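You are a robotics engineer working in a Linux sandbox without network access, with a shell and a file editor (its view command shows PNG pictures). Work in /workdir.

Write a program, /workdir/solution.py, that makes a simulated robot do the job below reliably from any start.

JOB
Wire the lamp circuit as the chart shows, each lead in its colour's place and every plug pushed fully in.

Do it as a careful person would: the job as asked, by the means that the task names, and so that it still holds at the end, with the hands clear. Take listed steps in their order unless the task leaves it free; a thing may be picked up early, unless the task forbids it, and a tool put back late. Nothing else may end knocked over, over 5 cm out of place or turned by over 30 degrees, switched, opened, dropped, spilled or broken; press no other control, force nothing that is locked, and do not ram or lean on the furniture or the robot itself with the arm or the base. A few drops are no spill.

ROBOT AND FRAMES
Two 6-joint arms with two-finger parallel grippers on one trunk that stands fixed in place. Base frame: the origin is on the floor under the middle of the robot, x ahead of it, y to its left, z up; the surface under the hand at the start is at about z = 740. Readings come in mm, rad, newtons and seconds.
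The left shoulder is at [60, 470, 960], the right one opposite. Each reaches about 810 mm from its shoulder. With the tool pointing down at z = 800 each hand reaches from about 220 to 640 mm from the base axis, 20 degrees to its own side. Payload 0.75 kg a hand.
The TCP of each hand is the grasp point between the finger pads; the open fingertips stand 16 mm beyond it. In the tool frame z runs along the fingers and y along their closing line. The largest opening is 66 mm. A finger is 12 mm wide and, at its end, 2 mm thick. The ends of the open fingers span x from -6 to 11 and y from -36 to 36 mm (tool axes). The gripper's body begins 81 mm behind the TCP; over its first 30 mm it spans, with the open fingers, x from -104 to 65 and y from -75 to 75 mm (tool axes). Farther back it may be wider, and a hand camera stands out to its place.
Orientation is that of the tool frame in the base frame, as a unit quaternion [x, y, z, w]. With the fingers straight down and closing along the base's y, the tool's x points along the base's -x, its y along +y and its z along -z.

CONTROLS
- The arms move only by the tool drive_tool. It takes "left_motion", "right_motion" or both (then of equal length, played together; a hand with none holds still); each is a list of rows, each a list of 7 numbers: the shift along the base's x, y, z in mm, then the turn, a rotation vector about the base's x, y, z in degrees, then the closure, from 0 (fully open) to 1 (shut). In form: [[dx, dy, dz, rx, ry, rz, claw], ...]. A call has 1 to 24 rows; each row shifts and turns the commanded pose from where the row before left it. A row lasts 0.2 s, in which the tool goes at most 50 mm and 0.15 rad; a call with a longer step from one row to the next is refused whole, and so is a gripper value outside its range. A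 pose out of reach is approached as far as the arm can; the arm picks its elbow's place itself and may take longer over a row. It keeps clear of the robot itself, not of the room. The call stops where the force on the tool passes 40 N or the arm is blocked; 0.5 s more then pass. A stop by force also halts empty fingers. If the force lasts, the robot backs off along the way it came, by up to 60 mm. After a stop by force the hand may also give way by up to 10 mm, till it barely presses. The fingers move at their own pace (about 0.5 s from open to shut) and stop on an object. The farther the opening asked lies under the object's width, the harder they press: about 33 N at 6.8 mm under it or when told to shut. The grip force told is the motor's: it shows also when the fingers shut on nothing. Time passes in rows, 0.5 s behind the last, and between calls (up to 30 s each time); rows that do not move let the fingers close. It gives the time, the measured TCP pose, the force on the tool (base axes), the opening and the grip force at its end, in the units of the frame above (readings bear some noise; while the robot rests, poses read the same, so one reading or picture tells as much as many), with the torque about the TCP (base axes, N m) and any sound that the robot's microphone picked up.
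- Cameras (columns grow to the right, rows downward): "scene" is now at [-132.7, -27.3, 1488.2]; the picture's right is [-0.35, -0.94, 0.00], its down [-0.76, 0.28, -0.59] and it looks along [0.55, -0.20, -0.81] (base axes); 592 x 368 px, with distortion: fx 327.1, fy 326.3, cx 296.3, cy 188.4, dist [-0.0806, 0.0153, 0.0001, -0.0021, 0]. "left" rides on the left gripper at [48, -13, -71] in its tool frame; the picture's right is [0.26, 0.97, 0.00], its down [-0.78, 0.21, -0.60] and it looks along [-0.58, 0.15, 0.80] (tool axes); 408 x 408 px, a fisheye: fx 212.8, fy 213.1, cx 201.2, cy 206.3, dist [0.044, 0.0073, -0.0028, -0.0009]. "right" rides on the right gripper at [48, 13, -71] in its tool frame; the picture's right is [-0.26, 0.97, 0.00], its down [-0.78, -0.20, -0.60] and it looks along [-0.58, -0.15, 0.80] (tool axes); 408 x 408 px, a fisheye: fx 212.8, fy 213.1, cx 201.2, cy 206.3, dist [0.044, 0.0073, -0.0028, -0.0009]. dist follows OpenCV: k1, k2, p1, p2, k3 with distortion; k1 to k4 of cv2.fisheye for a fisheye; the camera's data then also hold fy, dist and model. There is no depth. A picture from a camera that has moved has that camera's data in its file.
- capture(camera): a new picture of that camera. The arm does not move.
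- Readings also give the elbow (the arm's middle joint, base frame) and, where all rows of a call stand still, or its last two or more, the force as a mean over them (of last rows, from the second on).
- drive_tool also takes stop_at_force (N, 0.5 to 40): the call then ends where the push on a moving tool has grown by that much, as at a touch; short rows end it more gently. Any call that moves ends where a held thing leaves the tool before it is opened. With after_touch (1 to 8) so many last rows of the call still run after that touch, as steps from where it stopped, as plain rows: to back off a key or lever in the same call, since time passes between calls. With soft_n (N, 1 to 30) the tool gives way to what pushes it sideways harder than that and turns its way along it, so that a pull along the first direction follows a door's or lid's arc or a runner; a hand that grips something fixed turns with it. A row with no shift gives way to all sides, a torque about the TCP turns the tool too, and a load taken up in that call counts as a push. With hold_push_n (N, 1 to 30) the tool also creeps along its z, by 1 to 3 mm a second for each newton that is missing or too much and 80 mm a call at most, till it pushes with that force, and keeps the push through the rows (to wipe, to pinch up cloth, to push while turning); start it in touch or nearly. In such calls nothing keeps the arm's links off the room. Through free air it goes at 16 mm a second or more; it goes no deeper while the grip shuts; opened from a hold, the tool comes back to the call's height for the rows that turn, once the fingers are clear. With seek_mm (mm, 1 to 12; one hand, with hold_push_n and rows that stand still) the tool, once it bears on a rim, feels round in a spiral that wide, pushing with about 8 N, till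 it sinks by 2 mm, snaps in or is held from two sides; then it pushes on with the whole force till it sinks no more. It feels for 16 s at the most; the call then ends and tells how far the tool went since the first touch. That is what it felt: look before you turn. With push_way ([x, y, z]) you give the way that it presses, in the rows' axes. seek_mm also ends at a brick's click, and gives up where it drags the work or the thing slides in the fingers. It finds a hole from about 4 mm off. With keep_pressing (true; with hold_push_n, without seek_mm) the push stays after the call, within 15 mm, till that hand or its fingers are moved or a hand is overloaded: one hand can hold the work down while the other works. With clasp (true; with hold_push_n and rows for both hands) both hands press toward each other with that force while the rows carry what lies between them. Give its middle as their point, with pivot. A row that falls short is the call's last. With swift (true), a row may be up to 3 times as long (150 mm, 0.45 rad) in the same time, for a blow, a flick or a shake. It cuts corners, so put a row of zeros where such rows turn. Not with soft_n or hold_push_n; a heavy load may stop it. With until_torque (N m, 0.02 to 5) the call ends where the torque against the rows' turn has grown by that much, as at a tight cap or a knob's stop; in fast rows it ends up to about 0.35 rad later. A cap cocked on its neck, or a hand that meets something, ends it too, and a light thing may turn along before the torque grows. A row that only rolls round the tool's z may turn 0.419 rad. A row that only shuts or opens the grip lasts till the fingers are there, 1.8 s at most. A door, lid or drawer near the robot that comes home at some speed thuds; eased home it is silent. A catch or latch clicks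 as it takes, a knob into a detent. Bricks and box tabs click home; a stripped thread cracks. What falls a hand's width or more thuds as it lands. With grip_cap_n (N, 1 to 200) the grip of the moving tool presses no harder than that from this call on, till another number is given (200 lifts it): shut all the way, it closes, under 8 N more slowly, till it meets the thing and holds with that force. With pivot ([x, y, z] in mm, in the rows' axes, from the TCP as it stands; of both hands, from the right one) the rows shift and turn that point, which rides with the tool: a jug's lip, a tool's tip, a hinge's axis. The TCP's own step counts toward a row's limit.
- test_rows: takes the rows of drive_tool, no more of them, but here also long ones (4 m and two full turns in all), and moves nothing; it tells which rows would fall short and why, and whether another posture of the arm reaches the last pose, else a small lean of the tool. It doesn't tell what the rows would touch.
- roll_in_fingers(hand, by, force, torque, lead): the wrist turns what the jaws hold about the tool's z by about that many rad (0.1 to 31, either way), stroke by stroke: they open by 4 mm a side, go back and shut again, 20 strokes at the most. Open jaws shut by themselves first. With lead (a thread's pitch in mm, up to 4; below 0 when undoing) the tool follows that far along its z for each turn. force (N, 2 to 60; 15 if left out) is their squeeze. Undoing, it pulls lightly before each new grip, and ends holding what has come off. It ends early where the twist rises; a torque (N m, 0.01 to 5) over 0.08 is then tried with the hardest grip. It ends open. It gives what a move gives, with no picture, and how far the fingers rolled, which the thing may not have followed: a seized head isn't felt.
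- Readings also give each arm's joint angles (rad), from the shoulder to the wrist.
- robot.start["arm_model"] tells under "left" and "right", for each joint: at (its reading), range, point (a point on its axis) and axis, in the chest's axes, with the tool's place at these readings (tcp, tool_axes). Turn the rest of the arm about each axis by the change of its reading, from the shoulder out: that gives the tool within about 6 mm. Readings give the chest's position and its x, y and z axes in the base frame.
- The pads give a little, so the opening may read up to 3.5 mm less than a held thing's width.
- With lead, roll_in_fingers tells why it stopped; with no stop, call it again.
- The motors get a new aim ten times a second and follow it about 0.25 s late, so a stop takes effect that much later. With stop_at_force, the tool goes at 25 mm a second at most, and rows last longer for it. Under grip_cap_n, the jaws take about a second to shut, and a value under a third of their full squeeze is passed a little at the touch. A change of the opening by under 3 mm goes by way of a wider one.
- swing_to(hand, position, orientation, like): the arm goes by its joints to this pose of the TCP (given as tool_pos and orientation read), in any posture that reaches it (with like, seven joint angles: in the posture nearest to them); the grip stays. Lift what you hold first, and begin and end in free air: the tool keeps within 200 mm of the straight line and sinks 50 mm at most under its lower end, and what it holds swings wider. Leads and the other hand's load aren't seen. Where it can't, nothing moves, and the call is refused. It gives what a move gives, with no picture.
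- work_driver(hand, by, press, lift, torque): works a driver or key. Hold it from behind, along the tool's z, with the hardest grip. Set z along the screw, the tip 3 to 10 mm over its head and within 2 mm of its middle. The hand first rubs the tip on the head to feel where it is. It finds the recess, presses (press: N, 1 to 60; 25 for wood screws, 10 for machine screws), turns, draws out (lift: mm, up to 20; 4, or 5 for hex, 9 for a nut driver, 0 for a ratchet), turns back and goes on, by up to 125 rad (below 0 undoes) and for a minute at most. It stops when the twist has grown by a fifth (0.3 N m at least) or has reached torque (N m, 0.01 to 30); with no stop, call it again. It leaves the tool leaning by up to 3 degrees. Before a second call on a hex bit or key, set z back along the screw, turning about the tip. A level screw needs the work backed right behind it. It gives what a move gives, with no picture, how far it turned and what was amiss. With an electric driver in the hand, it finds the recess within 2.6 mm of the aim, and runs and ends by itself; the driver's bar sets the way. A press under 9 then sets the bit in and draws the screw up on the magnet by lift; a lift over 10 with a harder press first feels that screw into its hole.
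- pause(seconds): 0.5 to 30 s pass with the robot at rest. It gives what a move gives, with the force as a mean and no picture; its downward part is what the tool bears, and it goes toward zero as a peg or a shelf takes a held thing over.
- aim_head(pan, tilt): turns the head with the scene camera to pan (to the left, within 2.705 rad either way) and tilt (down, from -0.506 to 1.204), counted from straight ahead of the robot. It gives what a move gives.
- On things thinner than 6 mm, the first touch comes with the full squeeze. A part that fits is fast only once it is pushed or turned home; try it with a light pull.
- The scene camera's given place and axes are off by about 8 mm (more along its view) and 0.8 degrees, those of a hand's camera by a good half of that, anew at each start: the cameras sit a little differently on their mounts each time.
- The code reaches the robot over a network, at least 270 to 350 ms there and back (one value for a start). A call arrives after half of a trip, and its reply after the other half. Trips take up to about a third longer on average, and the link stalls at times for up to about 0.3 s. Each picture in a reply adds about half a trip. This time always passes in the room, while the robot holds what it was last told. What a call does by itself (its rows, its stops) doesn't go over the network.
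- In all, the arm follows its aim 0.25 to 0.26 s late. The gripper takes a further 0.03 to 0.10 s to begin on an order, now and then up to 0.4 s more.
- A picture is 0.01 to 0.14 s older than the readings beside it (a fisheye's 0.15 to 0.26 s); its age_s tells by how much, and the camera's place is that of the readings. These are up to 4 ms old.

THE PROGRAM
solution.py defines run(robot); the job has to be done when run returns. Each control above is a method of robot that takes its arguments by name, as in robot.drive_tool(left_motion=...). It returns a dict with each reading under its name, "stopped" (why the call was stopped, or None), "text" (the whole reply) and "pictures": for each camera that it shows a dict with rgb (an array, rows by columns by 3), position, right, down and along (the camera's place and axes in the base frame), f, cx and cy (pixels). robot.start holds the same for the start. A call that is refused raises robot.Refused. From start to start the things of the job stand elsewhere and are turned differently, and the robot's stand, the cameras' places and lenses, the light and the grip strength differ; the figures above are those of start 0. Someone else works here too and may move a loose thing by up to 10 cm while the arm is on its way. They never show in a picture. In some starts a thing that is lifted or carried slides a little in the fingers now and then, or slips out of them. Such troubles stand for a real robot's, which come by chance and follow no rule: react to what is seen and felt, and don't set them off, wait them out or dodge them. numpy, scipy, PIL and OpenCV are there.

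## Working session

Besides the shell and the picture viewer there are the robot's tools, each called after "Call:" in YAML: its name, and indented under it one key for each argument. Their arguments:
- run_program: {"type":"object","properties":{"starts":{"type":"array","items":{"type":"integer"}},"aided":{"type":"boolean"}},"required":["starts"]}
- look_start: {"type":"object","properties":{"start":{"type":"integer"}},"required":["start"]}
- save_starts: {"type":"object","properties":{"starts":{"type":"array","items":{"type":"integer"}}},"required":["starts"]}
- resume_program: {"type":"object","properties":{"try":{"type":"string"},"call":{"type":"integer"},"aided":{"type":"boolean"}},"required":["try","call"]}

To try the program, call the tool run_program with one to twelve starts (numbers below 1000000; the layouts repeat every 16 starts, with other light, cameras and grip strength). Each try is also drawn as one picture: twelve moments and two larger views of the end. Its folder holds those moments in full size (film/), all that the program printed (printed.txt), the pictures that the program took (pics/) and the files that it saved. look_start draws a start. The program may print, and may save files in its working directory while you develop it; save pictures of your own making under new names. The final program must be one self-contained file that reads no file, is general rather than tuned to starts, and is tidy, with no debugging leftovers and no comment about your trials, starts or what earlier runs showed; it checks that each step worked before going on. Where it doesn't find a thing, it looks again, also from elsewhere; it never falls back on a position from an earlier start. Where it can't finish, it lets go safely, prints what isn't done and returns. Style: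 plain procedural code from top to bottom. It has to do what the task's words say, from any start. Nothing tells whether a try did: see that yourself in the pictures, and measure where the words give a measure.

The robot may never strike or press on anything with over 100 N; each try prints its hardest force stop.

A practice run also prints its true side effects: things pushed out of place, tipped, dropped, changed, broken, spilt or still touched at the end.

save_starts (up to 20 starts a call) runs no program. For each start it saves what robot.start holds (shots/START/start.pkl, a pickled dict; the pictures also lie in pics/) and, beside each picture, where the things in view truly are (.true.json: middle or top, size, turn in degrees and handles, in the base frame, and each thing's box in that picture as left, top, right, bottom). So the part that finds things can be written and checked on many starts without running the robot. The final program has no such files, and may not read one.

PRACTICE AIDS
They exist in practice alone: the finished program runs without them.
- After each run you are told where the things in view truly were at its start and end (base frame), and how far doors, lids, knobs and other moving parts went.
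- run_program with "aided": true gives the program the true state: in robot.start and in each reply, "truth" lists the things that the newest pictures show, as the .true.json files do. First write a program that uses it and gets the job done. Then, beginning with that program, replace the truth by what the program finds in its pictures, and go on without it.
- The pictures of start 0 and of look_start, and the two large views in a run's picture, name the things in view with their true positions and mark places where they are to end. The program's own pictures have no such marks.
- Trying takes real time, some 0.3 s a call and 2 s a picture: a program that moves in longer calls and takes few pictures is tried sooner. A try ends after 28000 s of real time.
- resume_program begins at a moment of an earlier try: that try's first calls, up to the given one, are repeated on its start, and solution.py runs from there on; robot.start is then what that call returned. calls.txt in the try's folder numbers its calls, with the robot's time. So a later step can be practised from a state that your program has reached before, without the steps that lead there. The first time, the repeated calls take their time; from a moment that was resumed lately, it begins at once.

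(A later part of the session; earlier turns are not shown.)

View /workdir/tmp/a.png

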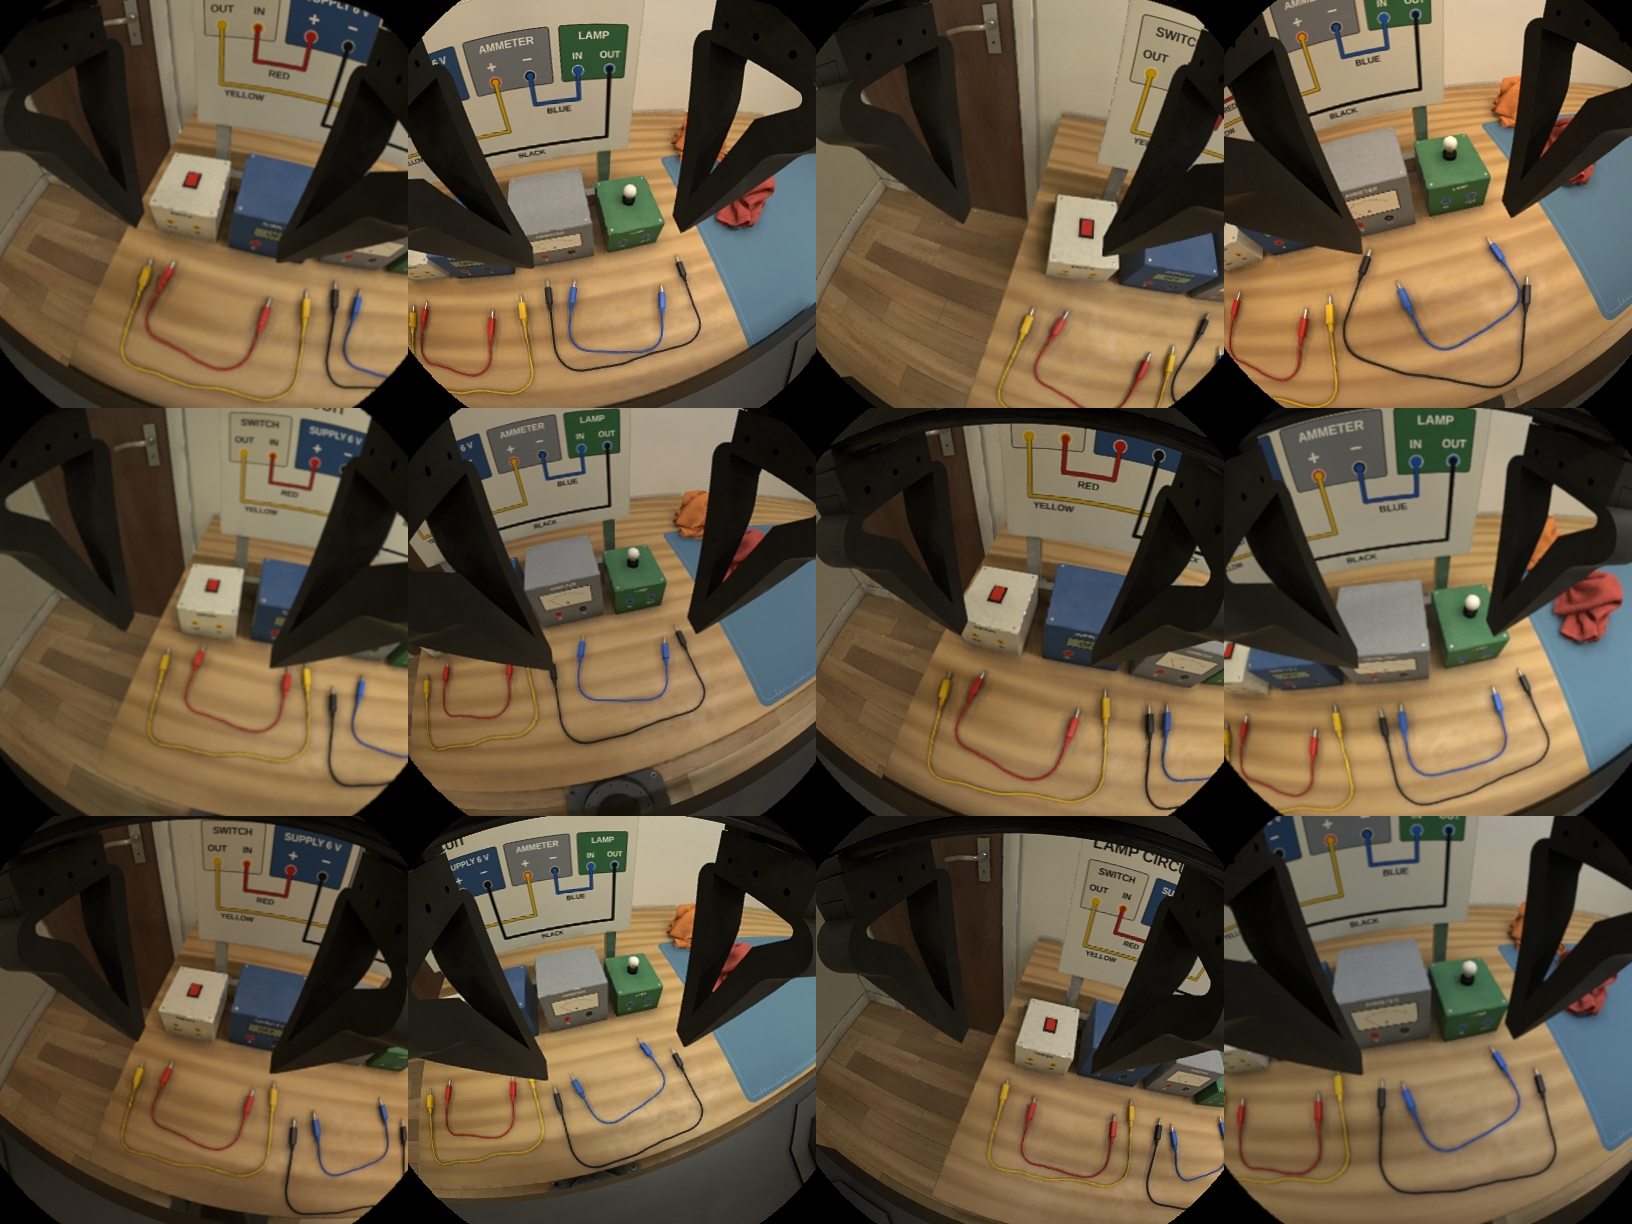

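```bash
cd /workdir; cat > solution.py <<'EOF'
import numpy as np, pickle, time
from scipy.spatial.transform import Rotation as Rot
LOG=[]
def rec(tag,r):
    LOG.append((tag,r))
    print(tag, {k:v for k,v in r.items() if k in('time_s','stopped') or (k.startswith(H) and 'elbow' not in k)}, list(r.get('pictures',{})))
    return r
H='left'
def Rt(yaw,tilt):
    return Rot.from_euler('z',yaw,degrees=True)*Rot.from_euler('y',180-tilt,degrees=True)
def rows(p0,R0,p1,R1,g,step=35,still=0):
    d=np.array(p1,float)-p0; rv=(R1*R0.inv()).as_rotvec()
    n=int(max(1,np.ceil(np.linalg.norm(d)/step),np.ceil(np.linalg.norm(rv)/0.12)))
    return [list(d/n)+list(np.degrees(rv)/n)+[g]]*n+[[0,0,0,0,0,0,g]]*still
def run(robot):
    s=robot.start
    print([x['name'] for x in s['truth']] if isinstance(s['truth'],list) else s['truth'])
    p=np.array(s['left_tool_pos']);R=Rot.from_quat(s['left_orientation'])
    def go(p1,R1,g,tag,**kw):
        nonlocal p,R
        r=robot.drive_tool(left_motion=rows(p,R,p1,R1,g),**kw)
        p=np.array(p1,float);R=R1
        rec(tag,r)
        print('   err',np.round(np.array(r['left_tool_pos'])-p,1),np.round((Rot.from_quat(r['left_orientation'])*R.inv()).as_rotvec(degrees=True),2))
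        return r
    r=go([330,46,900],Rt(-9,25),0.4,'above')
    print(r['text'])
    r=rec('cap',robot.capture(camera='left'))
    print(r['text']); print(r.get('truth'))
    r=go([330,46,830],Rt(-9,25),0.4,'lower')
    r=rec('cap',robot.capture(camera='left'))
    r=go([330,46,790],Rt(-9,25),0.4,'lower')
    r=rec('cap',robot.capture(camera='left'))
    for i in range(4):
        r=go(p+[0,1,0],R,0.4,'y+1')
    for i in range(4):
        r=go(p+[0,-1,0],R,0.4,'y-1')
    for i in range(4):
        r=go(p+[0,0,1],R,0.4,'z+1')
    for i in range(4):
        r=go(p+[0,0,-1],R,0.4,'z-1')
    for y in (80,30,170,220,-80):
        r=go([380,y,800],Rt(0,25),0.4,'sock')
        r=rec('cap',robot.capture(camera='left'))
    r=rec('cap',robot.capture(camera='scene'))
    print(robot.test_rows(left_motion=[[-100,0,-45,0,0,0,0]])['text'])
    pickle.dump(LOG,open('log.pkl','wb'))
EOF
```

```text
(no output)
```

Call:
run_program:
  starts: [0]
  aided: true

```text
start 0: the program ran to its end; ended at 32 s after 34 calls; force stops 0; side effects: none; picture: runs/003_start0/film.png
truly, at the start (base frame, mm): red test lead middle [275.0, 137.0, 743.0]; red banana plug middle [364.0, 204.0, 746.0], turned -99.0 degrees; red banana plug middle [338.0, 46.0, 746.0], turned -99.0 degrees; yellow test lead middle [247.0, 108.0, 742.0]; yellow banana plug middle [356.0, 237.0, 746.0], turned -89.0 degrees; yellow banana plug middle [360.0, -17.0, 746.0], turned -89.0 degrees; blue test lead middle [277.0, -165.0, 743.0]; blue banana plug middle [374.0, -111.0, 746.0], turned -107.0 degrees; blue banana plug middle [326.0, -264.0, 746.0], turned -107.0 degrees; black test lead middle [266.0, -192.0, 742.0]; black banana plug middle [381.0, -68.0, 746.0], turned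 -92.0 degrees; black banana plug middle [373.0, -322.0, 746.0], turned -92.0 degrees; battery supply middle [493.0, 55.0, 795.0], turned -92.0 degrees; switch box middle [500.0, 197.0, 780.0], turned -90.0 degrees; ammeter middle [500.0, -100.0, 802.0], turned -90.0 degrees; lamp box middle [500.0, -242.0, 800.0], turned -90.0 degrees
truly, at the end (base frame, mm): red test lead middle [275.0, 137.0, 743.0]; red banana plug middle [364.0, 204.0, 746.0], turned -99.0 degrees; red banana plug middle [338.0, 46.0, 746.0], turned -99.0 degrees; yellow test lead middle [247.0, 108.0, 742.0]; yellow banana plug middle [356.0, 237.0, 746.0], turned -89.0 degrees; yellow banana plug middle [360.0, -17.0, 746.0], turned -89.0 degrees; blue test lead middle [277.0, -165.0, 743.0]; blue banana plug middle [374.0, -111.0, 746.0], turned -107.0 degrees; blue banana plug middle [326.0, -264.0, 746.0], turned -107.0 degrees; black test lead middle [266.0, -192.0, 742.0]; black banana plug middle [381.0, -68.0, 746.0], turned -92.0 degrees; black banana plug middle [373.0, -322.0, 746.0], turned -92.0 degrees; ammeter middle [500.0, -100.0, 802.0], turned -90.0 degrees; battery supply middle [493.0, 55.0, 795.0], turned -92.0 degrees; lamp box middle [500.0, -242.0, 800.0], turned -90.0 degrees; switch box middle [500.0, 197.0, 780.0], turned -90.0 degrees
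about the tool's z of": [4.363, -1.571]} []
   err [-1.7  5.9  1.4] [-0.05  0.08 -0.3 ]
sock {'stopped': None, 'time_s': 22.6, 'left_tool_pos': [376.5, 86.9, 796.5], 'left_orientation': [0.006, 0.977, 0.005, 0.215], 'left_wrist_force': [-2.9, 4.9, 0.6], 'left_moment': [-0.06, 0.01, -0.06], 'left_gripper_width': 39.8, 'left_finger_force': 0.0, 'left_joint angles': [1.026, 0.609, 0.0, 1.665, -0.578, 0.724, 1.424], "left joints allow a turn about the tool's z of": [4.363, -1.571]} []
   err [-3.5  6.9 -3.5] [ 0.71  0.18 -0.55]
cap {'stopped': None} ['left']
sock {'stopped': None, 'time_s': 24.3, 'left_tool_pos': [378.4, 36.8, 800.0], 'left_orientation': [0.002, 0.976, 0.0, 0.217], 'left_wrist_force': [-3.8, 7.1, 1.0], 'left_moment': [-0.04, -0.02, 0.09], 'left_gripper_width': 39.8, 'left_finger_force': 0.0, 'left_joint angles': [1.077, 0.717, 0.0, 1.438, -0.525, 0.838, 1.4], "left joints allow a turn about the tool's z of": [4.363, -1.571]} []
   err [-1.6  6.8  0. ] [ 0.05 -0.07 -0.22]
cap {'stopped': None} ['left']
sock {'stopped': None, 'time_s': 26.3, 'left_tool_pos': [378.0, 171.6, 797.8], 'left_orientation': [0.004, 0.977, 0.002, 0.214], 'left_wrist_force': [4.2, -4.8, -3.5], 'left_moment': [0.02, 0.05, -0.02], 'left_gripper_width': 39.8, 'left_finger_force': 0.0, 'left_joint angles': [0.906, 0.443, 0.0, 1.979, -0.684, 0.55, 1.456], "left joints allow a turn about the tool's z of": [4.538, -1.571]} []
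   err [-2.   1.6 -2.2] [ 0.32  0.29 -0.4 ]
cap {'stopped': None} ['left']
sock {'stopped': None, 'time_s': 28.0, 'left_tool_pos': [377.6, 221.0, 799.7], 'left_orientation': [0.004, 0.977, 0.0, 0.214], 'left_wrist_force': [4.2, -4.1, -3.4], 'left_moment': [0.08, 0.03, 0.07], 'left_gripper_width': 39.8, 'left_finger_force': 0.0, 'left_joint angles': [0.815, 0.356, 0.0, 2.138, -0.759, 0.456, 1.464], "left joints allow a turn about the tool's z of": [4.538, -1.571]} []
   err [-2.4  1.  -0.3] [ 0.1   0.29 -0.45]
cap {'stopped': None} ['left']
sock {'stopped': None, 'time_s': 31.1, 'left_tool_pos': [378.8, -74.6, 794.5], 'left_orientation': [0.003, 0.976, 0.003, 0.217], 'left_wrist_force': [-5.2, 12.3, 1.4], 'left_moment': [0.0, -0.05, 0.1], 'left_gripper_width': 39.8, 'left_finger_force': 0.2, 'left_joint angles': [1.166, 1.148, 0.0, 0.599, -0.424, 1.244, 1.267], "left joints allow a turn about the tool's z of": [4.189, -1.745]} []
   err [-1.2  5.4 -5.5] [ 0.41 -0.07 -0.26]
cap {'stopped': None} ['left']
cap {'stopped': None} ['scene']
every row is in reach
```

```bash
cd /workdir/runs/003_start0; ls . pics film; cat calls.txt | cut -c1-200 | head -10; head -c 9000 printed.txt; grep err printed.txt
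```

```text
.:
calls.txt
film
film.png
log.pkl
pics
printed.txt
solution.py

film:
00_0s.png
01_5s.png
02_5s.png
03_11s.png
04_18s.png
05_18s.png
06_23s.png
07_23s.png
08_28s.png
09_32s.png
10_32s.png
11_32s.png

pics:
000_left.json
000_left.png
000_right.json
000_right.png
000_scene.json
000_scene.png
002_left.json
002_left.png
004_left.json
004_left.png
006_left.json
006_left.png
028_left.json
028_left.png
030_left.json
030_left.png
032_left.json
032_left.png
035_left.json
035_left.png
037_left.json
037_left.png
038_scene.json
038_scene.png
1 1.5 s drive_tool
2 1.8 s capture
3 3.2 s drive_tool
4 3.5 s capture
5 4.8 s drive_tool
6 5.1 s capture
7 6.3 s drive_tool
8 7.3 s drive_tool
9 8.3 s drive_tool
10 9.3 s drive_tool
['red test lead', 'red banana plug', 'red banana plug', 'yellow test lead', 'yellow banana plug', 'yellow banana plug', 'blue test lead', 'blue banana plug', 'blue banana plug', 'black test lead', 'black banana plug', 'black banana plug', 'battery supply', 'switch box', 'ammeter', 'lamp box']
above {'stopped': None, 'time_s': 1.5, 'left_tool_pos': [328.7, 47.5, 905.5], 'left_orientation': [0.077, 0.973, -0.024, 0.215], 'left_wrist_force': [1.1, -1.9, 2.3], 'left_moment': [0.05, 0.03, -0.02], 'left_gripper_width': 39.8, 'left_finger_force': 0.0, 'left_joint angles': [1.141, 0.41, 0.0, 1.588, -0.443, 0.929, 1.213], "left joints allow a turn about the tool's z of": [4.189, -1.745]} []
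   err [-1.3  1.5  5.5] [-0.77  0.14 -0.22]
time_s: 1.5
left_tool_pos: [328.7, 47.5, 905.5]
left_orientation: [0.077, 0.973, -0.024, 0.215]
left_wrist_force: [1.1, -1.9, 2.3]
left_moment: [0.05, 0.03, -0.02]
left_gripper_width: 39.8
left_finger_force: 0.0
left_joint angles: [1.141, 0.41, 0.0, 1.588, -0.443, 0.929, 1.213]
left_elbow: [132.9, 313.4, 1211.6]
right_tool_pos: [320.6, -148.9, 1064.1]
right_orientation: [-0.001, 1.0, -0.009, -0.007]
right_wrist_force: [-0.9, 0.1, 0.3]
right_moment: [0.1, -0.05, 0.04]
right_gripper_width: 65.9
right_finger_force: 0.1
right_joint angles: [0.888, 0.202, 0.0, 1.295, 0.0, 1.667, 0.885]
right_elbow: [134.1, -378.4, 1239.1]
left joints allow a turn about the tool's z of: [4.189, -1.745]
chest position: [-0.1, 0.0, 960.1]
chest axes: [[1.0, 0.0, 0.0], [0.0, 1.0, 0.0], [0.0, 0.0, 1.0]]
head pan, tilt: [-0.353, 0.944]
cap {'stopped': None} ['left']
taken
[{'name': 'red test lead', 'centre': [275.0, 137.0, 743.0], 'corners': [[257.0, 70.0, 742.0], [310.0, 51.0, 746.0], [336.0, 209.0, 746.0], [278.0, 208.0, 742.0]], 'top_z': 746.0}, {'name': 'red banana plug', 'centre': [364.0, 204.0, 746.0], 'size': [12.0, 12.0, 59.0], 'yaw': -99.0, 'tilt': 90, 'foot_top_z': [740.0, 752.0]}, {'name': 'red banana plug', 'centre': [338.0, 46.0, 746.0], 'size': [12.0, 12.0, 59.0], 'yaw': -99.0, 'tilt': 90, 'foot_top_z': [740.0, 752.0]}, {'name': 'yellow test lead', 'centre': [247.0, 108.0, 742.0], 'corners': [[223.0, 227.0, 742.0], [230.0, -8.0, 742.0], [332.0, -17.0, 746.0], [327.0, 237.0, 746.0]], 'top_z': 746.0}, {'name': 'yellow banana plug', 'centre': [356.0, 237.0, 746.0], 'size': [12.0, 12.0, 59.0], 'yaw': -89.0, 'tilt': 90, 'foot_top_z': [740.0, 752.0]}, {'name': 'yellow banana plug', 'centre': [360.0, -17.0, 746.0], 'size': [12.0, 12.0, 59.0], 'yaw':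 -89.0, 'tilt': 90, 'foot_top_z': [740.0, 752.0]}, {'name': 'blue test lead', 'centre': [277.0, -165.0, 743.0], 'corners': [[249.0, -229.0, 742.0], [299.0, -256.0, 746.0], [346.0, -103.0, 746.0], [289.0, -96.0, 742.0]], 'top_z': 746.0}, {'name': 'blue banana plug', 'centre': [374.0, -111.0, 746.0], 'size': [12.0, 12.0, 59.0], 'yaw': -107.0, 'tilt': 90, 'foot_top_z': [740.0, 752.0]}, {'name': 'blue banana plug', 'centre': [326.0, -264.0, 746.0], 'size': [12.0, 12.0, 59.0], 'yaw': -107.0, 'tilt': 90, 'foot_top_z': [740.0, 752.0]}, {'name': 'black test lead', 'centre': [266.0, -192.0, 742.0], 'corners': [[246.0, -311.0, 742.0], [345.0, -321.0, 746.0], [353.0, -67.0, 746.0], [252.0, -76.0, 742.0]], 'top_z': 746.0}, {'name': 'black banana plug', 'centre': [381.0, -68.0, 746.0], 'size': [12.0, 12.0, 59.0], 'yaw': -92.0, 'tilt': 90, 'foot_top_z': [740.0, 752.0]}, {'name': 'black banana plug', 'centre': [373.0, -322.0, 746.0], 'size': [12.0, 12.0, 59.0], 'yaw': -92.0, 'tilt': 90, 'foot_top_z': [740.0, 752.0]}, {'name': 'battery supply', 'centre': [493.0, 55.0, 795.0], 'size': [130.0, 120.0, 110.0], 'yaw': -92.0, 'tilt': 0, 'foot_top_z': [740.0, 850.0]}, {'name': 'ammeter', 'centre': [500.0, -100.0, 802.0], 'size': [130.0, 120.0, 125.0], 'yaw': -90.0, 'tilt': 0, 'foot_top_z': [740.0, 865.0]}, {'name': 'switch box', 'centre': [500.0, 197.0, 780.0], 'size': [104.0, 120.0, 80.0], 'yaw': -90.0, 'tilt': 0, 'foot_top_z': [740.0, 820.0]}, {'name': 'lamp box', 'centre': [500.0, -242.0, 800.0], 'size': [104.0, 120.0, 120.0], 'yaw': -90.0, 'tilt': 0, 'foot_top_z': [740.0, 860.0]}]
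lower {'stopped': None, 'time_s': 3.2, 'left_tool_pos': [330.0, 47.6, 835.9], 'left_orientation': [0.078, 0.973, -0.023, 0.217], 'left_wrist_force': [-0.5, -1.2, 1.2], 'left_moment': [0.06, 0.04, -0.02], 'left_gripper_width': 39.8, 'left_finger_force': 0.0, 'left_joint angles': [1.141, 0.525, 0.0, 1.66, -0.527, 0.763, 1.33], "left joints allow a turn about the tool's z of": [4.363, -1.571]} []
   err [0.  1.6 5.9] [-0.65 -0.09 -0.31]
cap {'stopped': None} ['left']
lower {'stopped': None, 'time_s': 4.8, 'left_tool_pos': [330.5, 47.4, 795.9], 'left_orientation': [0.078, 0.973, -0.024, 0.218], 'left_wrist_force': [1.7, -1.3, 2.4], 'left_moment': [0.08, 0.04, 0.02], 'left_gripper_width': 39.8, 'left_finger_force': 0.1, 'left_joint angles': [1.141, 0.607, 0.0, 1.674, -0.586, 0.681, 1.408], "left joints allow a turn about the tool's z of": [4.363, -1.571]} []
   err [0.5 1.4 5.9] [-0.77 -0.2  -0.33]
cap {'stopped': None} ['left']
y+1 {'stopped': None, 'time_s': 6.3, 'left_tool_pos': [329.8, 48.4, 794.3], 'left_orientation': [0.08, 0.972, -0.023, 0.218], 'left_wrist_force': [1.3, -1.7, 3.2], 'left_moment': [0.07, -0.01, 0.0], 'left_gripper_width': 39.8, 'left_finger_force': 0.1, 'left_joint angles': [1.141, 0.609, 0.0, 1.679, -0.59, 0.675, 1.41], "left joints allow a turn about the tool's z of": [4.363, -1.571]} []
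   err [-0.2  1.4  4.3] [-0.61 -0.23 -0.54]
y+1 {'stopped': None, 'time_s': 7.3, 'left_tool_pos': [329.4, 49.8, 793.1], 'left_orientation': [0.079, 0.973, -0.022, 0.217], 'left_wrist_force': [0.9, -1.9, 2.6], 'left_moment': [0.12, 0.06, 0.03], 'left_gripper_width': 39.8, 'left_finger_force': 0.1, 'left_joint angles': [1.141, 0.609, 0.0, 1.684, -0.592, 0.674, 1.414], "left joints allow a turn about the tool's z of": [4.363, -1.571]} []
   err [-0.6  1.8  3.1] [-0.51 -0.1  -0.39]
y+1 {'stopped': None, 'time_s': 8.3, 'left_tool_pos': [328.5, 51.1, 792.0], 'left_orientation': [0.08, 0.973, -0.02, 0.216], 'left_wrist_force': [1.3, -2.8, 0.9], 'left_moment': [0.08, 0.01, 0.03], 'left_gripper_width': 39.8, 'left_finger_force': 0.0, 'left_joint angles': [1.141, 0.609, 0.0, 1.688, -0.592, 0.672, 1.414], "left joints allow a turn about the tool's z of": [4.363, -1.571]} []
   err [-1.5  2.1  2. ] [-0.26 -0.01 -0.46]
y+1 {'stopped': None, 'time_s': 9.3, 'left_tool_pos': [328.3, 51.5, 791.1], 'left_orientation': [0.081, 0.973, -0.02, 0.216], 'left_wrist_force': [1.7, -3.8, 0.2], 'left_moment': [0.1, 0.07, 0.01], 'left_gripper_width': 39.8, 'left_finger_force': 0.0, 'left_joint angles': [1.141, 0.609, 0.0, 1.691, -0.593, 0.67, 1.414], "left joints allow a turn about the tool's z of": [4.363, -1.571]} []
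   err [-1.7  1.5  1.1] [-0.23 -0.01 -0.57]
y-1 {'stopped': None, 'time_s': 10.3, 'left_tool_pos': [328.3, 51.7, 791.0], 'left_orientation': [0.081, 0.973, -0.019, 0.215], 'left_wrist_force': [1.1, -1.8, 0.9], 'left_moment': [0.02, -0.01, -0.04], 'left_gripper_width': 39.8, 'left_finger_force': 0.0, 'left_joint angles': [1.141, 0.609, 0.0, 1.693, -0.593, 0.67, 1.414], "left joints allow a turn about the tool's z of": [4.363, -1.571]} []
   err [-1.7  2.7  1. ] [-0.11  0.09 -0.54]
y-1 {'stopped': None, 'time_s': 11.3, 'left_tool_pos': [328.3, 51.8, 790.9], 'left_orientation': [0.081, 0.973, -0.019, 0.215], 'left_wrist_force': [0.2, 1.3, 0.0], 'left_moment': [-0.02, 0.01, -0.06], 'left_gripper_width': 39.8, 'left_finger_force': 0.1, 'left_joint angles': [1.141, 0.609, 0.0, 1.693, -0.593, 0.67, 1.414], "left joints allow a turn about the tool's z of": [4.363, -1.571]} []
   err [-1.7  3.8  0.9] [-0.11  0.09 -0.54]
y-1 {'stopped': None, 'time_s': 12.3, 'left_tool_pos': [328.1, 52.1, 790.9], 'left_orientation': [0.08, 0.973, -0.018, 0.216], 'left_wrist_force': [-1.9, 4.2, 1.1], 'left_moment': [-0.09, 0.0, -0.08], 'left_gripper_width': 39.8, 'left_finger_force': 0.1, 'left_joint angles': [1.141, 0.609, 0.0, 1.693, -0.593, 0.672, 1.414], "left joints allow a turn about the tool's z of": [4.363, -1.571]} []
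   err [-1.9  5.1  0.9] [-0.03 -0.03 -0.41]
y-1 {'stopped': None, 'time_s': 13.3, 'left_tool_pos': [328.1, 52.5, 790.9], 'left_orientation': [0.08, 0.973, -0.018, 0.215], 'left_wrist_force': [-1.1, 6.0, 0.3], 'left_moment': [-0.05, 0.0, -0.08], 'left_gripper_width': 39.8, 'left_finger_force': 0.0, 'left_joint angles': [1.141, 0.609, 0.0, 1.691, -0.592, 0.675, 1.414], "left joints allow a turn about the tool's z of": [4.363, -1.571]} []
   err [-1.9  6.5  0.9] [-0.02  0.08 -0.41]
z+1 {'stopped': None, 'time_s': 14.3, 'left_tool_pos': [328.1, 52.3, 791.0], 'left_orientation': [0.08, 0.973, -0.018, 0.216], 'left_wrist_force': [-2.4, 6.6, 2.0], 'left_moment': [-0.06, -0.05, -0.07], 'left_gripper_width': 39.8, 'left_finger_force': 0.2, 'left_joint angles': [1.141, 0.609, 0.0, 1.691, -0.592, 0.675, 1.414], "left joints allow a turn about the tool's z of": [4.363, -1.571]} []
   err [-1.9  6.3  0. ] [-0.03 -0.03 -0.41]
z+1 {'stopped': None, 'time_s   err [-1.3  1.5  5.5] [-0.77  0.14 -0.22]
   err [0.  1.6 5.9] [-0.65 -0.09 -0.31]
   err [0.5 1.4 5.9] [-0.77 -0.2  -0.33]
   err [-0.2  1.4  4.3] [-0.61 -0.23 -0.54]
   err [-0.6  1.8  3.1] [-0.51 -0.1  -0.39]
   err [-1.5  2.1  2. ] [-0.26 -0.01 -0.46]
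   err [-1.7  1.5  1.1] [-0.23 -0.01 -0.57]
   err [-1.7  2.7  1. ] [-0.11  0.09 -0.54]
   err [-1.7  3.8  0.9] [-0.11  0.09 -0.54]
   err [-1.9  5.1  0.9] [-0.03 -0.03 -0.41]
   err [-1.9  6.5  0.9] [-0.02  0.08 -0.41]
   err [-1.9  6.3  0. ] [-0.03 -0.03 -0.41]
   err [-2.   6.5 -1.1] [-0.05  0.08 -0.3 ]
   err [-2.1  6.6 -2. ] [ 0.05  0.21 -0.15]
   err [-2.3  7.2 -3.1] [0.26 0.31 0.01]
   err [-2.3  7.  -1.9] [0.26 0.31 0.01]
   err [-2.2  6.8 -0.8] [ 0.15  0.32 -0.02]
   err [-2.1  6.4  0.2] [ 0.05  0.21 -0.15]
   err [-1.7  5.9  1.4] [-0.05  0.08 -0.3 ]
   err [-3.5  6.9 -3.5] [ 0.71  0.18 -0.55]
   err [-1.6  6.8  0. ] [ 0.05 -0.07 -0.22]
   err [-2.   1.6 -2.2] [ 0.32  0.29 -0.4 ]
   err [-2.4  1.  -0.3] [ 0.1   0.29 -0.45]
   err [-1.2  5.4 -5.5] [ 0.41 -0.07 -0.26]
```

```bash
cd /workdir; cat > mont.py <<'EOF'
import sys,cv2,numpy as np,glob
# usage: mont.py out cols scale files...
out,cols,sc=sys.argv[1],int(sys.argv[2]),float(sys.argv[3])
ims=[]
for f in sys.argv[4:]:
    im=cv2.imread(f)
    if im.shape[0]==im.shape[1] and ('left' in f or 'right' in f): im=im[::-1,::-1].copy()
    im=cv2.resize(im,None,fx=sc,fy=sc,interpolation=cv2.INTER_CUBIC if sc>=1 else cv2.INTER_AREA)
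    cv2.putText(im,f.split('/')[-1][:-4],(3,14),0,0.5,(255,255,255),1)
    ims.append(im)
h=max(i.shape[0] for i in ims);w=max(i.shape[1] for i in ims)
ims=[cv2.copyMakeBorder(i,0,h-i.shape[0],0,w-i.shape[1],0) for i in ims]
while len(ims)%cols: ims.append(ims[0]*0)
cv2.imwrite(out,np.vstack([np.hstack(ims[i:i+cols]) for i in range(0,len(ims),cols)]))
EOF
python3 mont.py tmp/a.png 3 1.5 $(ls runs/003_start0/pics/*left.png | tail -8)
```

```text
(no output)
```

View /workdir/tmp/a.png

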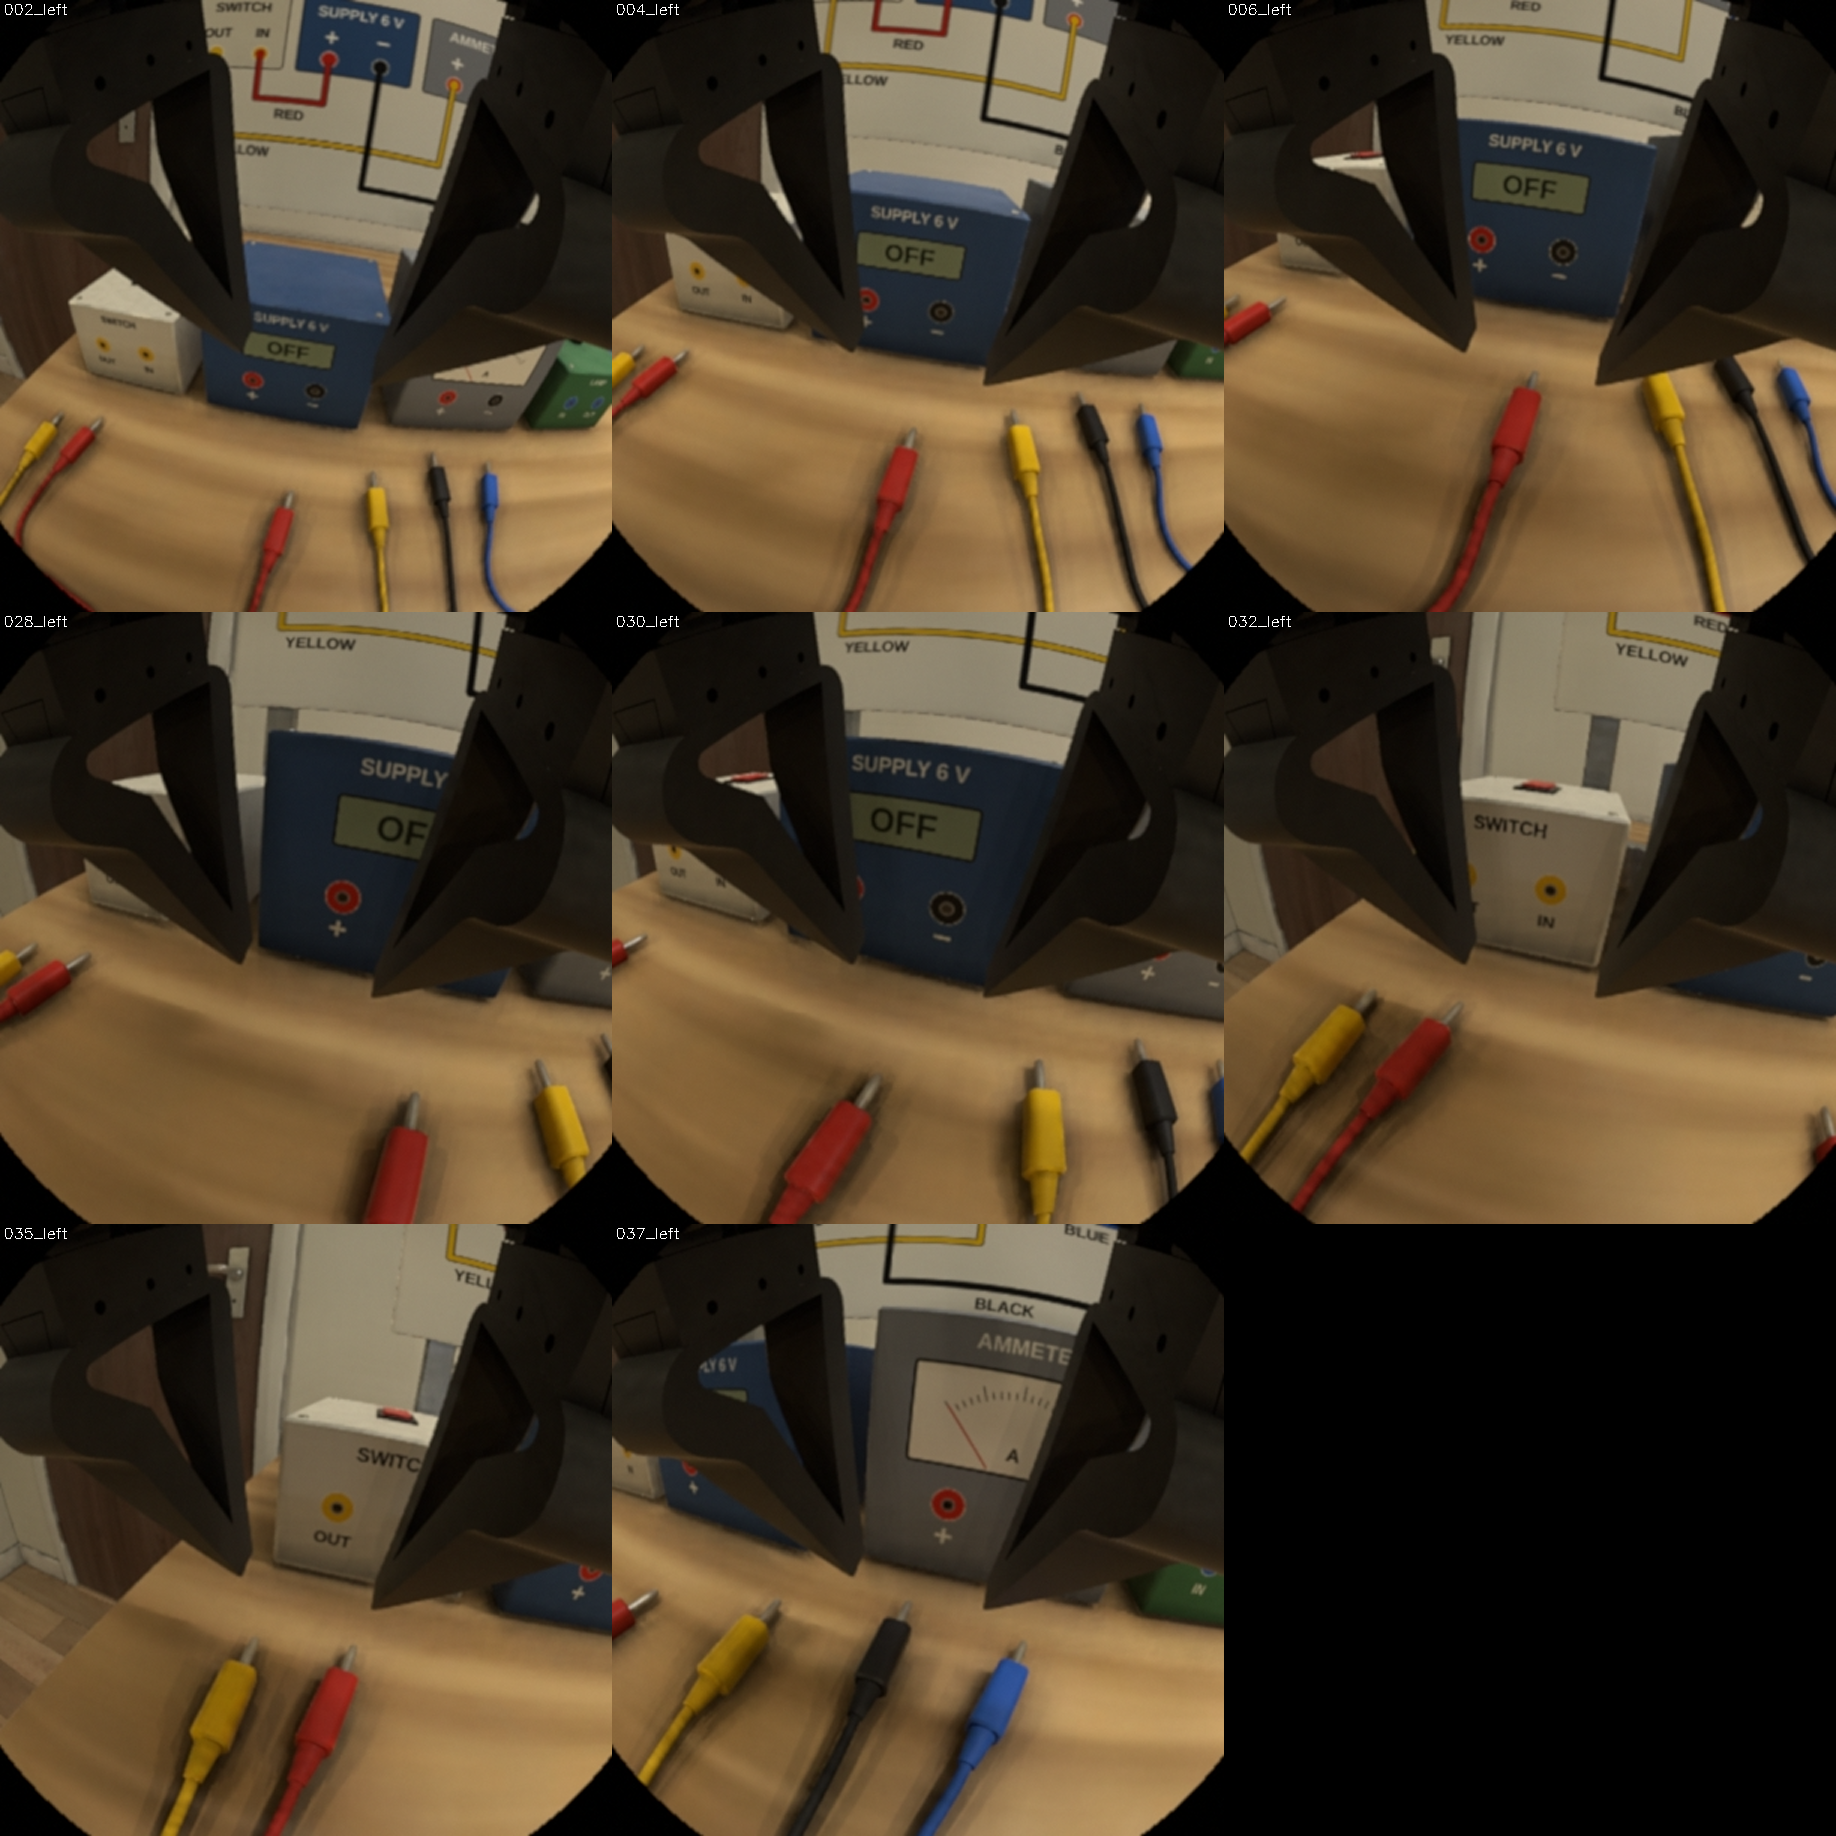

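```bash
cd /workdir; cat > lib0.py <<'EOF'
import numpy as np, cv2, pickle, json
from scipy.spatial.transform import Rotation as Rot
J=[0,1,3,4,5,6]
def fk(m,q):
    R=np.eye(3);t=np.zeros(3);ax=[];pt=[]
    for k,j in enumerate(J):
        a=np.array(m['axis'][j]);a=a/np.linalg.norm(a);p=np.array(m['point'][j])+[0,0,960]
        ax.append(R@a);pt.append(R@p+t)
        Q=Rot.from_rotvec(a*(q[k]-m['at'][j])).as_matrix()
        t=t+R@(p-Q@p);R=R@Q
    P=R@(np.array(m['tcp'])+[0,0,960])+t
    T=R@Rot.from_matrix(np.array(m['tool_axes']).T).as_matrix()
    Jm=np.array([np.r_[np.cross(a,P-p),a] for a,p in zip(ax,pt)]).T
    return P,T,Jm
def ik(m,P,T,q):
    q=np.array(q,float)
    for i in range(20):
        p,t,Jm=fk(m,q)
        e=np.r_[P-p,Rot.from_matrix(T@t.T).as_rotvec()]
        q+=np.linalg.solve(Jm,e)
        if np.abs(e).max()<1e-6:break
    return q
def Rt(yaw,tilt):
    return (Rot.from_euler('z',yaw,degrees=True)*Rot.from_euler('y',180-tilt,degrees=True)).as_matrix()
EOF
python3 -c "
from lib0 import *
np.set_printoptions(precision=1,suppress=True,linewidth=200)
s=pickle.load(open('shots/0/start.pkl','rb'));m=s['arm_model']['left']
L=[r for t,r in pickle.load(open('runs/003_start0/log.pkl','rb')) if 'left_tool_pos' in r]
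cmds=[([330,46,900],-9),([330,46,830],-9),([330,46,790],-9)]+[([330,46+d,790],-9) for d in (1,2,3,4,3,2,1,0)]+[([330,46,790+d],-9) for d in (1,2,3,4,3,2,1,0)]+[([380,y,800],0) for y in (80,30,170,220,-80)]
q0=np.array(m['at'])[J]
for r,(p,y) in zip(L,cmds):
    q=np.array(r['left_joint angles'])[J]
    P,T,Jm=fk(m,q)
    Tr=Rot.from_quat(r['left_orientation']).as_matrix()
    qc=ik(m,np.array(p),Rt(y,25),q)
    F=np.r_[np.array(r['left_wrist_force'])/1000,r['left_moment']]
    print(P-r['left_tool_pos'],Rot.from_matrix(T@Tr.T).as_rotvec(degrees=True),'dq',(q-q0)*1000,'lag',(qc-q)*1000,'tau',Jm.T@F)
    q0=q
"
```

```text
[0.5 0.  0.5] [-0.   0.   0.1] dq [ 235.5  116.6  203.6 -443.7 -558.2  312.9] lag [  3.3  20.4 -11.6  -9.8   6.2   8.7] tau [ 0.1 -1.2 -1.4 -0.2 -0.4 -0. ]
[-0.   0.2  0.3] [-0.  -0.1 -0. ] dq [   0.  115.   72.  -84. -166.  117.] lag [  3.3  22.2 -17.1  -1.2  10.3   6. ] tau [ 0.6 -0.6 -0.6  0.  -0.2 -0. ]
[-0.2 -0.1  0.4] [ 0.1 -0.   0. ] dq [  0.  82.  14. -59. -82.  78.] lag [  3.3  21.7 -17.5   1.9  11.5   3.1] tau [-0.4 -1.4 -1.3 -0.3 -0.2 -0. ]
[ 0.  -0.3 -0.1] [-0.  0.  0.] dq [ 0.  2.  5. -4. -6.  2.] lag [  2.4  17.5 -18.    4.5  15.2   2.1] tau [-0.1 -1.9 -1.6 -0.3 -0.3 -0. ]
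[-0.1 -0.1 -0.2] [ 0. -0. -0.] dq [ 0.  0.  5. -2. -1.  4.] lag [  1.4  15.2 -18.5   5.1  14.   -0.9] tau [ 0.1 -1.5 -1.4 -0.2 -0.3 -0. ]
[ 0.1 -0.5 -0.1] [-0.1 -0.   0. ] dq [ 0.  0.  4.  0. -2.  0.] lag [  0.5  13.  -18.1   3.7  13.8   0.2] tau [ 0.2 -0.9 -1.3 -0.2 -0.5 -0. ]
[-0.  -0.2  0. ] [-0.1  0.   0. ] dq [ 0.  0.  3. -1. -2.  0.] lag [ -0.4  10.7 -16.6   3.3  13.5   1.2] tau [ 0.3 -0.7 -1.5 -0.2 -0.7 -0. ]
[-0.3  0.3 -0.4] [-0.1 -0.   0. ] dq [0. 0. 2. 0. 0. 0.] lag [  0.5  13.  -23.1   4.7  15.8   0.2] tau [ 0.1 -0.8 -1.  -0.2 -0.4 -0. ]
[-0.3  0.2 -0.3] [-0.1 -0.   0. ] dq [0. 0. 0. 0. 0. 0.] lag [  1.4  15.2 -27.5   6.1  18.   -0.9] tau [-0.4  0.2  0.4 -0.1  0.2 -0. ]
[-0.1  0.3 -0.3] [-0.1  0.1 -0.1] dq [0. 0. 0. 0. 2. 0.] lag [  2.4  17.5 -32.    7.5  18.2  -1.9] tau [-0.3  0.2  1.4  0.1  0.7 -0. ]
[ 0.1 -0.2  0.1] [-0. -0.  0.] dq [ 0.  0. -2.  1.  3.  0.] lag [  3.3  19.7 -34.5   7.9  17.5  -2.9] tau [-1.1  0.8  2.1  0.1  1.1 -0.1]
[ 0.1 -0.   0. ] [-0.   0.1  0. ] dq [0. 0. 0. 0. 0. 0.] lag [  3.3  17.6 -34.6   9.4  19.4  -4.9] tau [-0.7  0.1  2.   0.1  1.2 -0. ]
[-0.   0.2 -0. ] [0. 0. 0.] dq [0. 0. 0. 2. 2. 0.] lag [  3.3  15.4 -34.8   9.   19.3  -6.9] tau [-0.2 -0.   1.4  0.1  0.8 -0. ]
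[ 0.2 -0.2  0.3] [-0.1 -0.1  0. ] dq [ 0.  0. -2.  2.  2.  0.] lag [  3.3  13.3 -32.9   8.5  19.2  -8.8] tau [-0.1  0.5  1.4  0.2  0.6  0. ]
[ 0.  -0.2  0.2] [-0.1 -0.  -0.1] dq [ 0.  0.  0.  3.  3. -2.] lag [  3.3  11.1 -33.1   6.9  18.1  -8.8] tau [-0.2  1.2  2.4  0.4  1.   0.1]
[0.2 0.  0.2] [-0.  -0.1 -0.1] dq [ 0.  0. -1.  0.  2. -2.] lag [  3.3  13.3 -31.9   5.5  14.2  -4.8] tau [-0.1  0.3  1.2  0.2  0.6  0.1]
[0.1 0.2 0.1] [ 0.1 -0.1 -0.1] dq [0. 0. 0. 0. 0. 0.] lag [  3.3  15.4 -31.8   4.   12.3  -2.9] tau [-0.7  0.1  1.4  0.1  0.9  0. ]
[0.1 0.  0.2] [ 0.  -0.  -0.1] dq [ 0.  0.  0. -1. -3.  0.] lag [  3.3  17.6 -31.6   3.4  13.4  -0.9] tau [-0.5  0.4  1.4  0.2  0.8  0. ]
[ 0.2 -0.6  0.7] [-0. -0. -0.] dq [ 0.  0. -2. -2. -2.  0.] lag [  3.3  19.7 -29.5   3.9  13.5   1.1] tau [-0.3 -0.   1.6  0.2  1.1 -0. ]
[ 0.3 -0.   0.2] [-0.1 -0.  -0. ] dq [-115.    0.  -21.   10.   45.   14.] lag [  1.3   9.7 -32.3  11.2  13.6  -1.6] tau [-0.4  0.6  1.9  0.2  1.  -0. ]
[-0.2 -0.7  0.7] [-0.1 -0.1  0. ] dq [  51.  108. -227.   53.  114.  -24.] lag [  2.1  20.9 -39.2  10.9  19.6  -9.7] tau [-0.7  0.7  2.5  0.3  1.5  0.1]
[ 0.2 -0.5  0.7] [-0.  -0.1 -0.1] dq [-171. -274.  541. -159. -288.   56.] lag [-1.   0.1 -6.2 -0.3  2.5  7. ] tau [ 0.3  0.5 -1.7 -0.2 -1.  -0. ]
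[-0.1  0.4 -0. ] [0. 0. 0.] dq [-91. -87. 159. -75. -94.   8.] lag [-0.1  5.1 -8.9 -6.3  3.1 12. ] tau [ 0.2  0.5 -1.6 -0.1 -0.8  0. ]
[-0.5 -0.5  0.7] [-0.2  0.   0. ] dq [  351.   792. -1539.   335.   788.  -197.] lag [  0.   38.9 -94.5   8.9  49.3 -18.3] tau [-1.2  1.3  2.6  0.   2.6  0.1]
```

```bash
cd /workdir; cat > exp_head.py <<'EOF'
import numpy as np, pickle, time, cv2
from scipy.spatial.transform import Rotation as Rot
LOG=[];CMD={};LAST={};RB=[None]
np.set_printoptions(precision=1,suppress=True,linewidth=200)
def Rt(yaw,tilt):
    return Rot.from_euler('z',yaw,degrees=True)*Rot.from_euler('y',180-tilt,degrees=True)
def init(robot):
    RB[0]=robot;s=robot.start;LAST.update(s)
    for h in('left','right'):
        CMD[h]=[np.array(s[h+'_tool_pos']),Rot.from_quat(s[h+'_orientation']),0.0]
    LOG.append(('start',None,s))
def rows(p0,R0,p1,R1,g,step=35,still=0):
    d=np.array(p1,float)-p0; rv=(R1*R0.inv()).as_rotvec()
    n=int(max(1,np.ceil(np.linalg.norm(d)/step),np.ceil(np.linalg.norm(rv)/0.12)))
    return [[float(x) for x in list(d/n)+list(np.degrees(rv)/n)+[g]]]*n+[[0,0,0,0,0,0,g]]*still
def go(h,p1=None,R1=None,g=None,tag='',step=35,still=0,quiet=False,**kw):
    p,R,g0=CMD[h]
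    p1=p if p1 is None else np.array(p1,float);R1=R if R1 is None else R1;g=g0 if g is None else g
    r=RB[0].drive_tool(**{h+'_motion':rows(p,R,p1,R1,g,step,still)},**kw)
    CMD[h]=[p1,R1,g];LAST.update(r)
    LOG.append((tag,(h,p1,R1.as_matrix(),g),r))
    if not quiet: print(len(LOG)-1,tag,'pos',r[h+'_tool_pos'],'err',np.array(r[h+'_tool_pos'])-p1,(Rot.from_quat(r[h+'_orientation'])*R1.inv()).as_rotvec(degrees=True),'F',r[h+'_wrist_force'],'w',r[h+'_gripper_width'],r[h+'_finger_force'],r['stopped'] or '')
    return r
def cap(c,tag='cap'):
    r=RB[0].capture(camera=c);LOG.append((tag,None,r));return r
def save(): pickle.dump(LOG,open('log.pkl','wb'))
EOF
cat exp_head.py > solution.py; cat >> solution.py <<'EOF'
def run(robot):
    init(robot)
    T={x['name']:x for x in robot.start['truth']}
    for h,names in(('left',['switch box','battery supply','ammeter']),('right',['lamp box','ammeter','battery supply'])):
        for n in names:
            c=np.array(T[n]['centre'])
            for dx,dy,z,tl in((-130,0,800,30),(-170,0,830,20),(-110,0,790,40)):
                go(h,[c[0]+dx,c[1]+dy,z],Rt(0,tl),0,n,still=2);cap(h,n)
        c=np.array(T[names[1]]['centre'])+[-120,25,0];c[2]=795
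        go(h,c,Rt(0,25),0.4);cap(h)
        for ax in range(3):
            for d in (4,8,12,16,12,8,4,0,-4,-8,-12,-16,-12,-8,-4,0):
                go(h,c+np.eye(3)[ax]*d,tag='sweep%d %d'%(ax,d),still=1);cap(h,'sw')
        go(h,[330,330 if h=='left' else -330,980],Rt(0,0))
    save()
EOF
```

```text
(no output)
```

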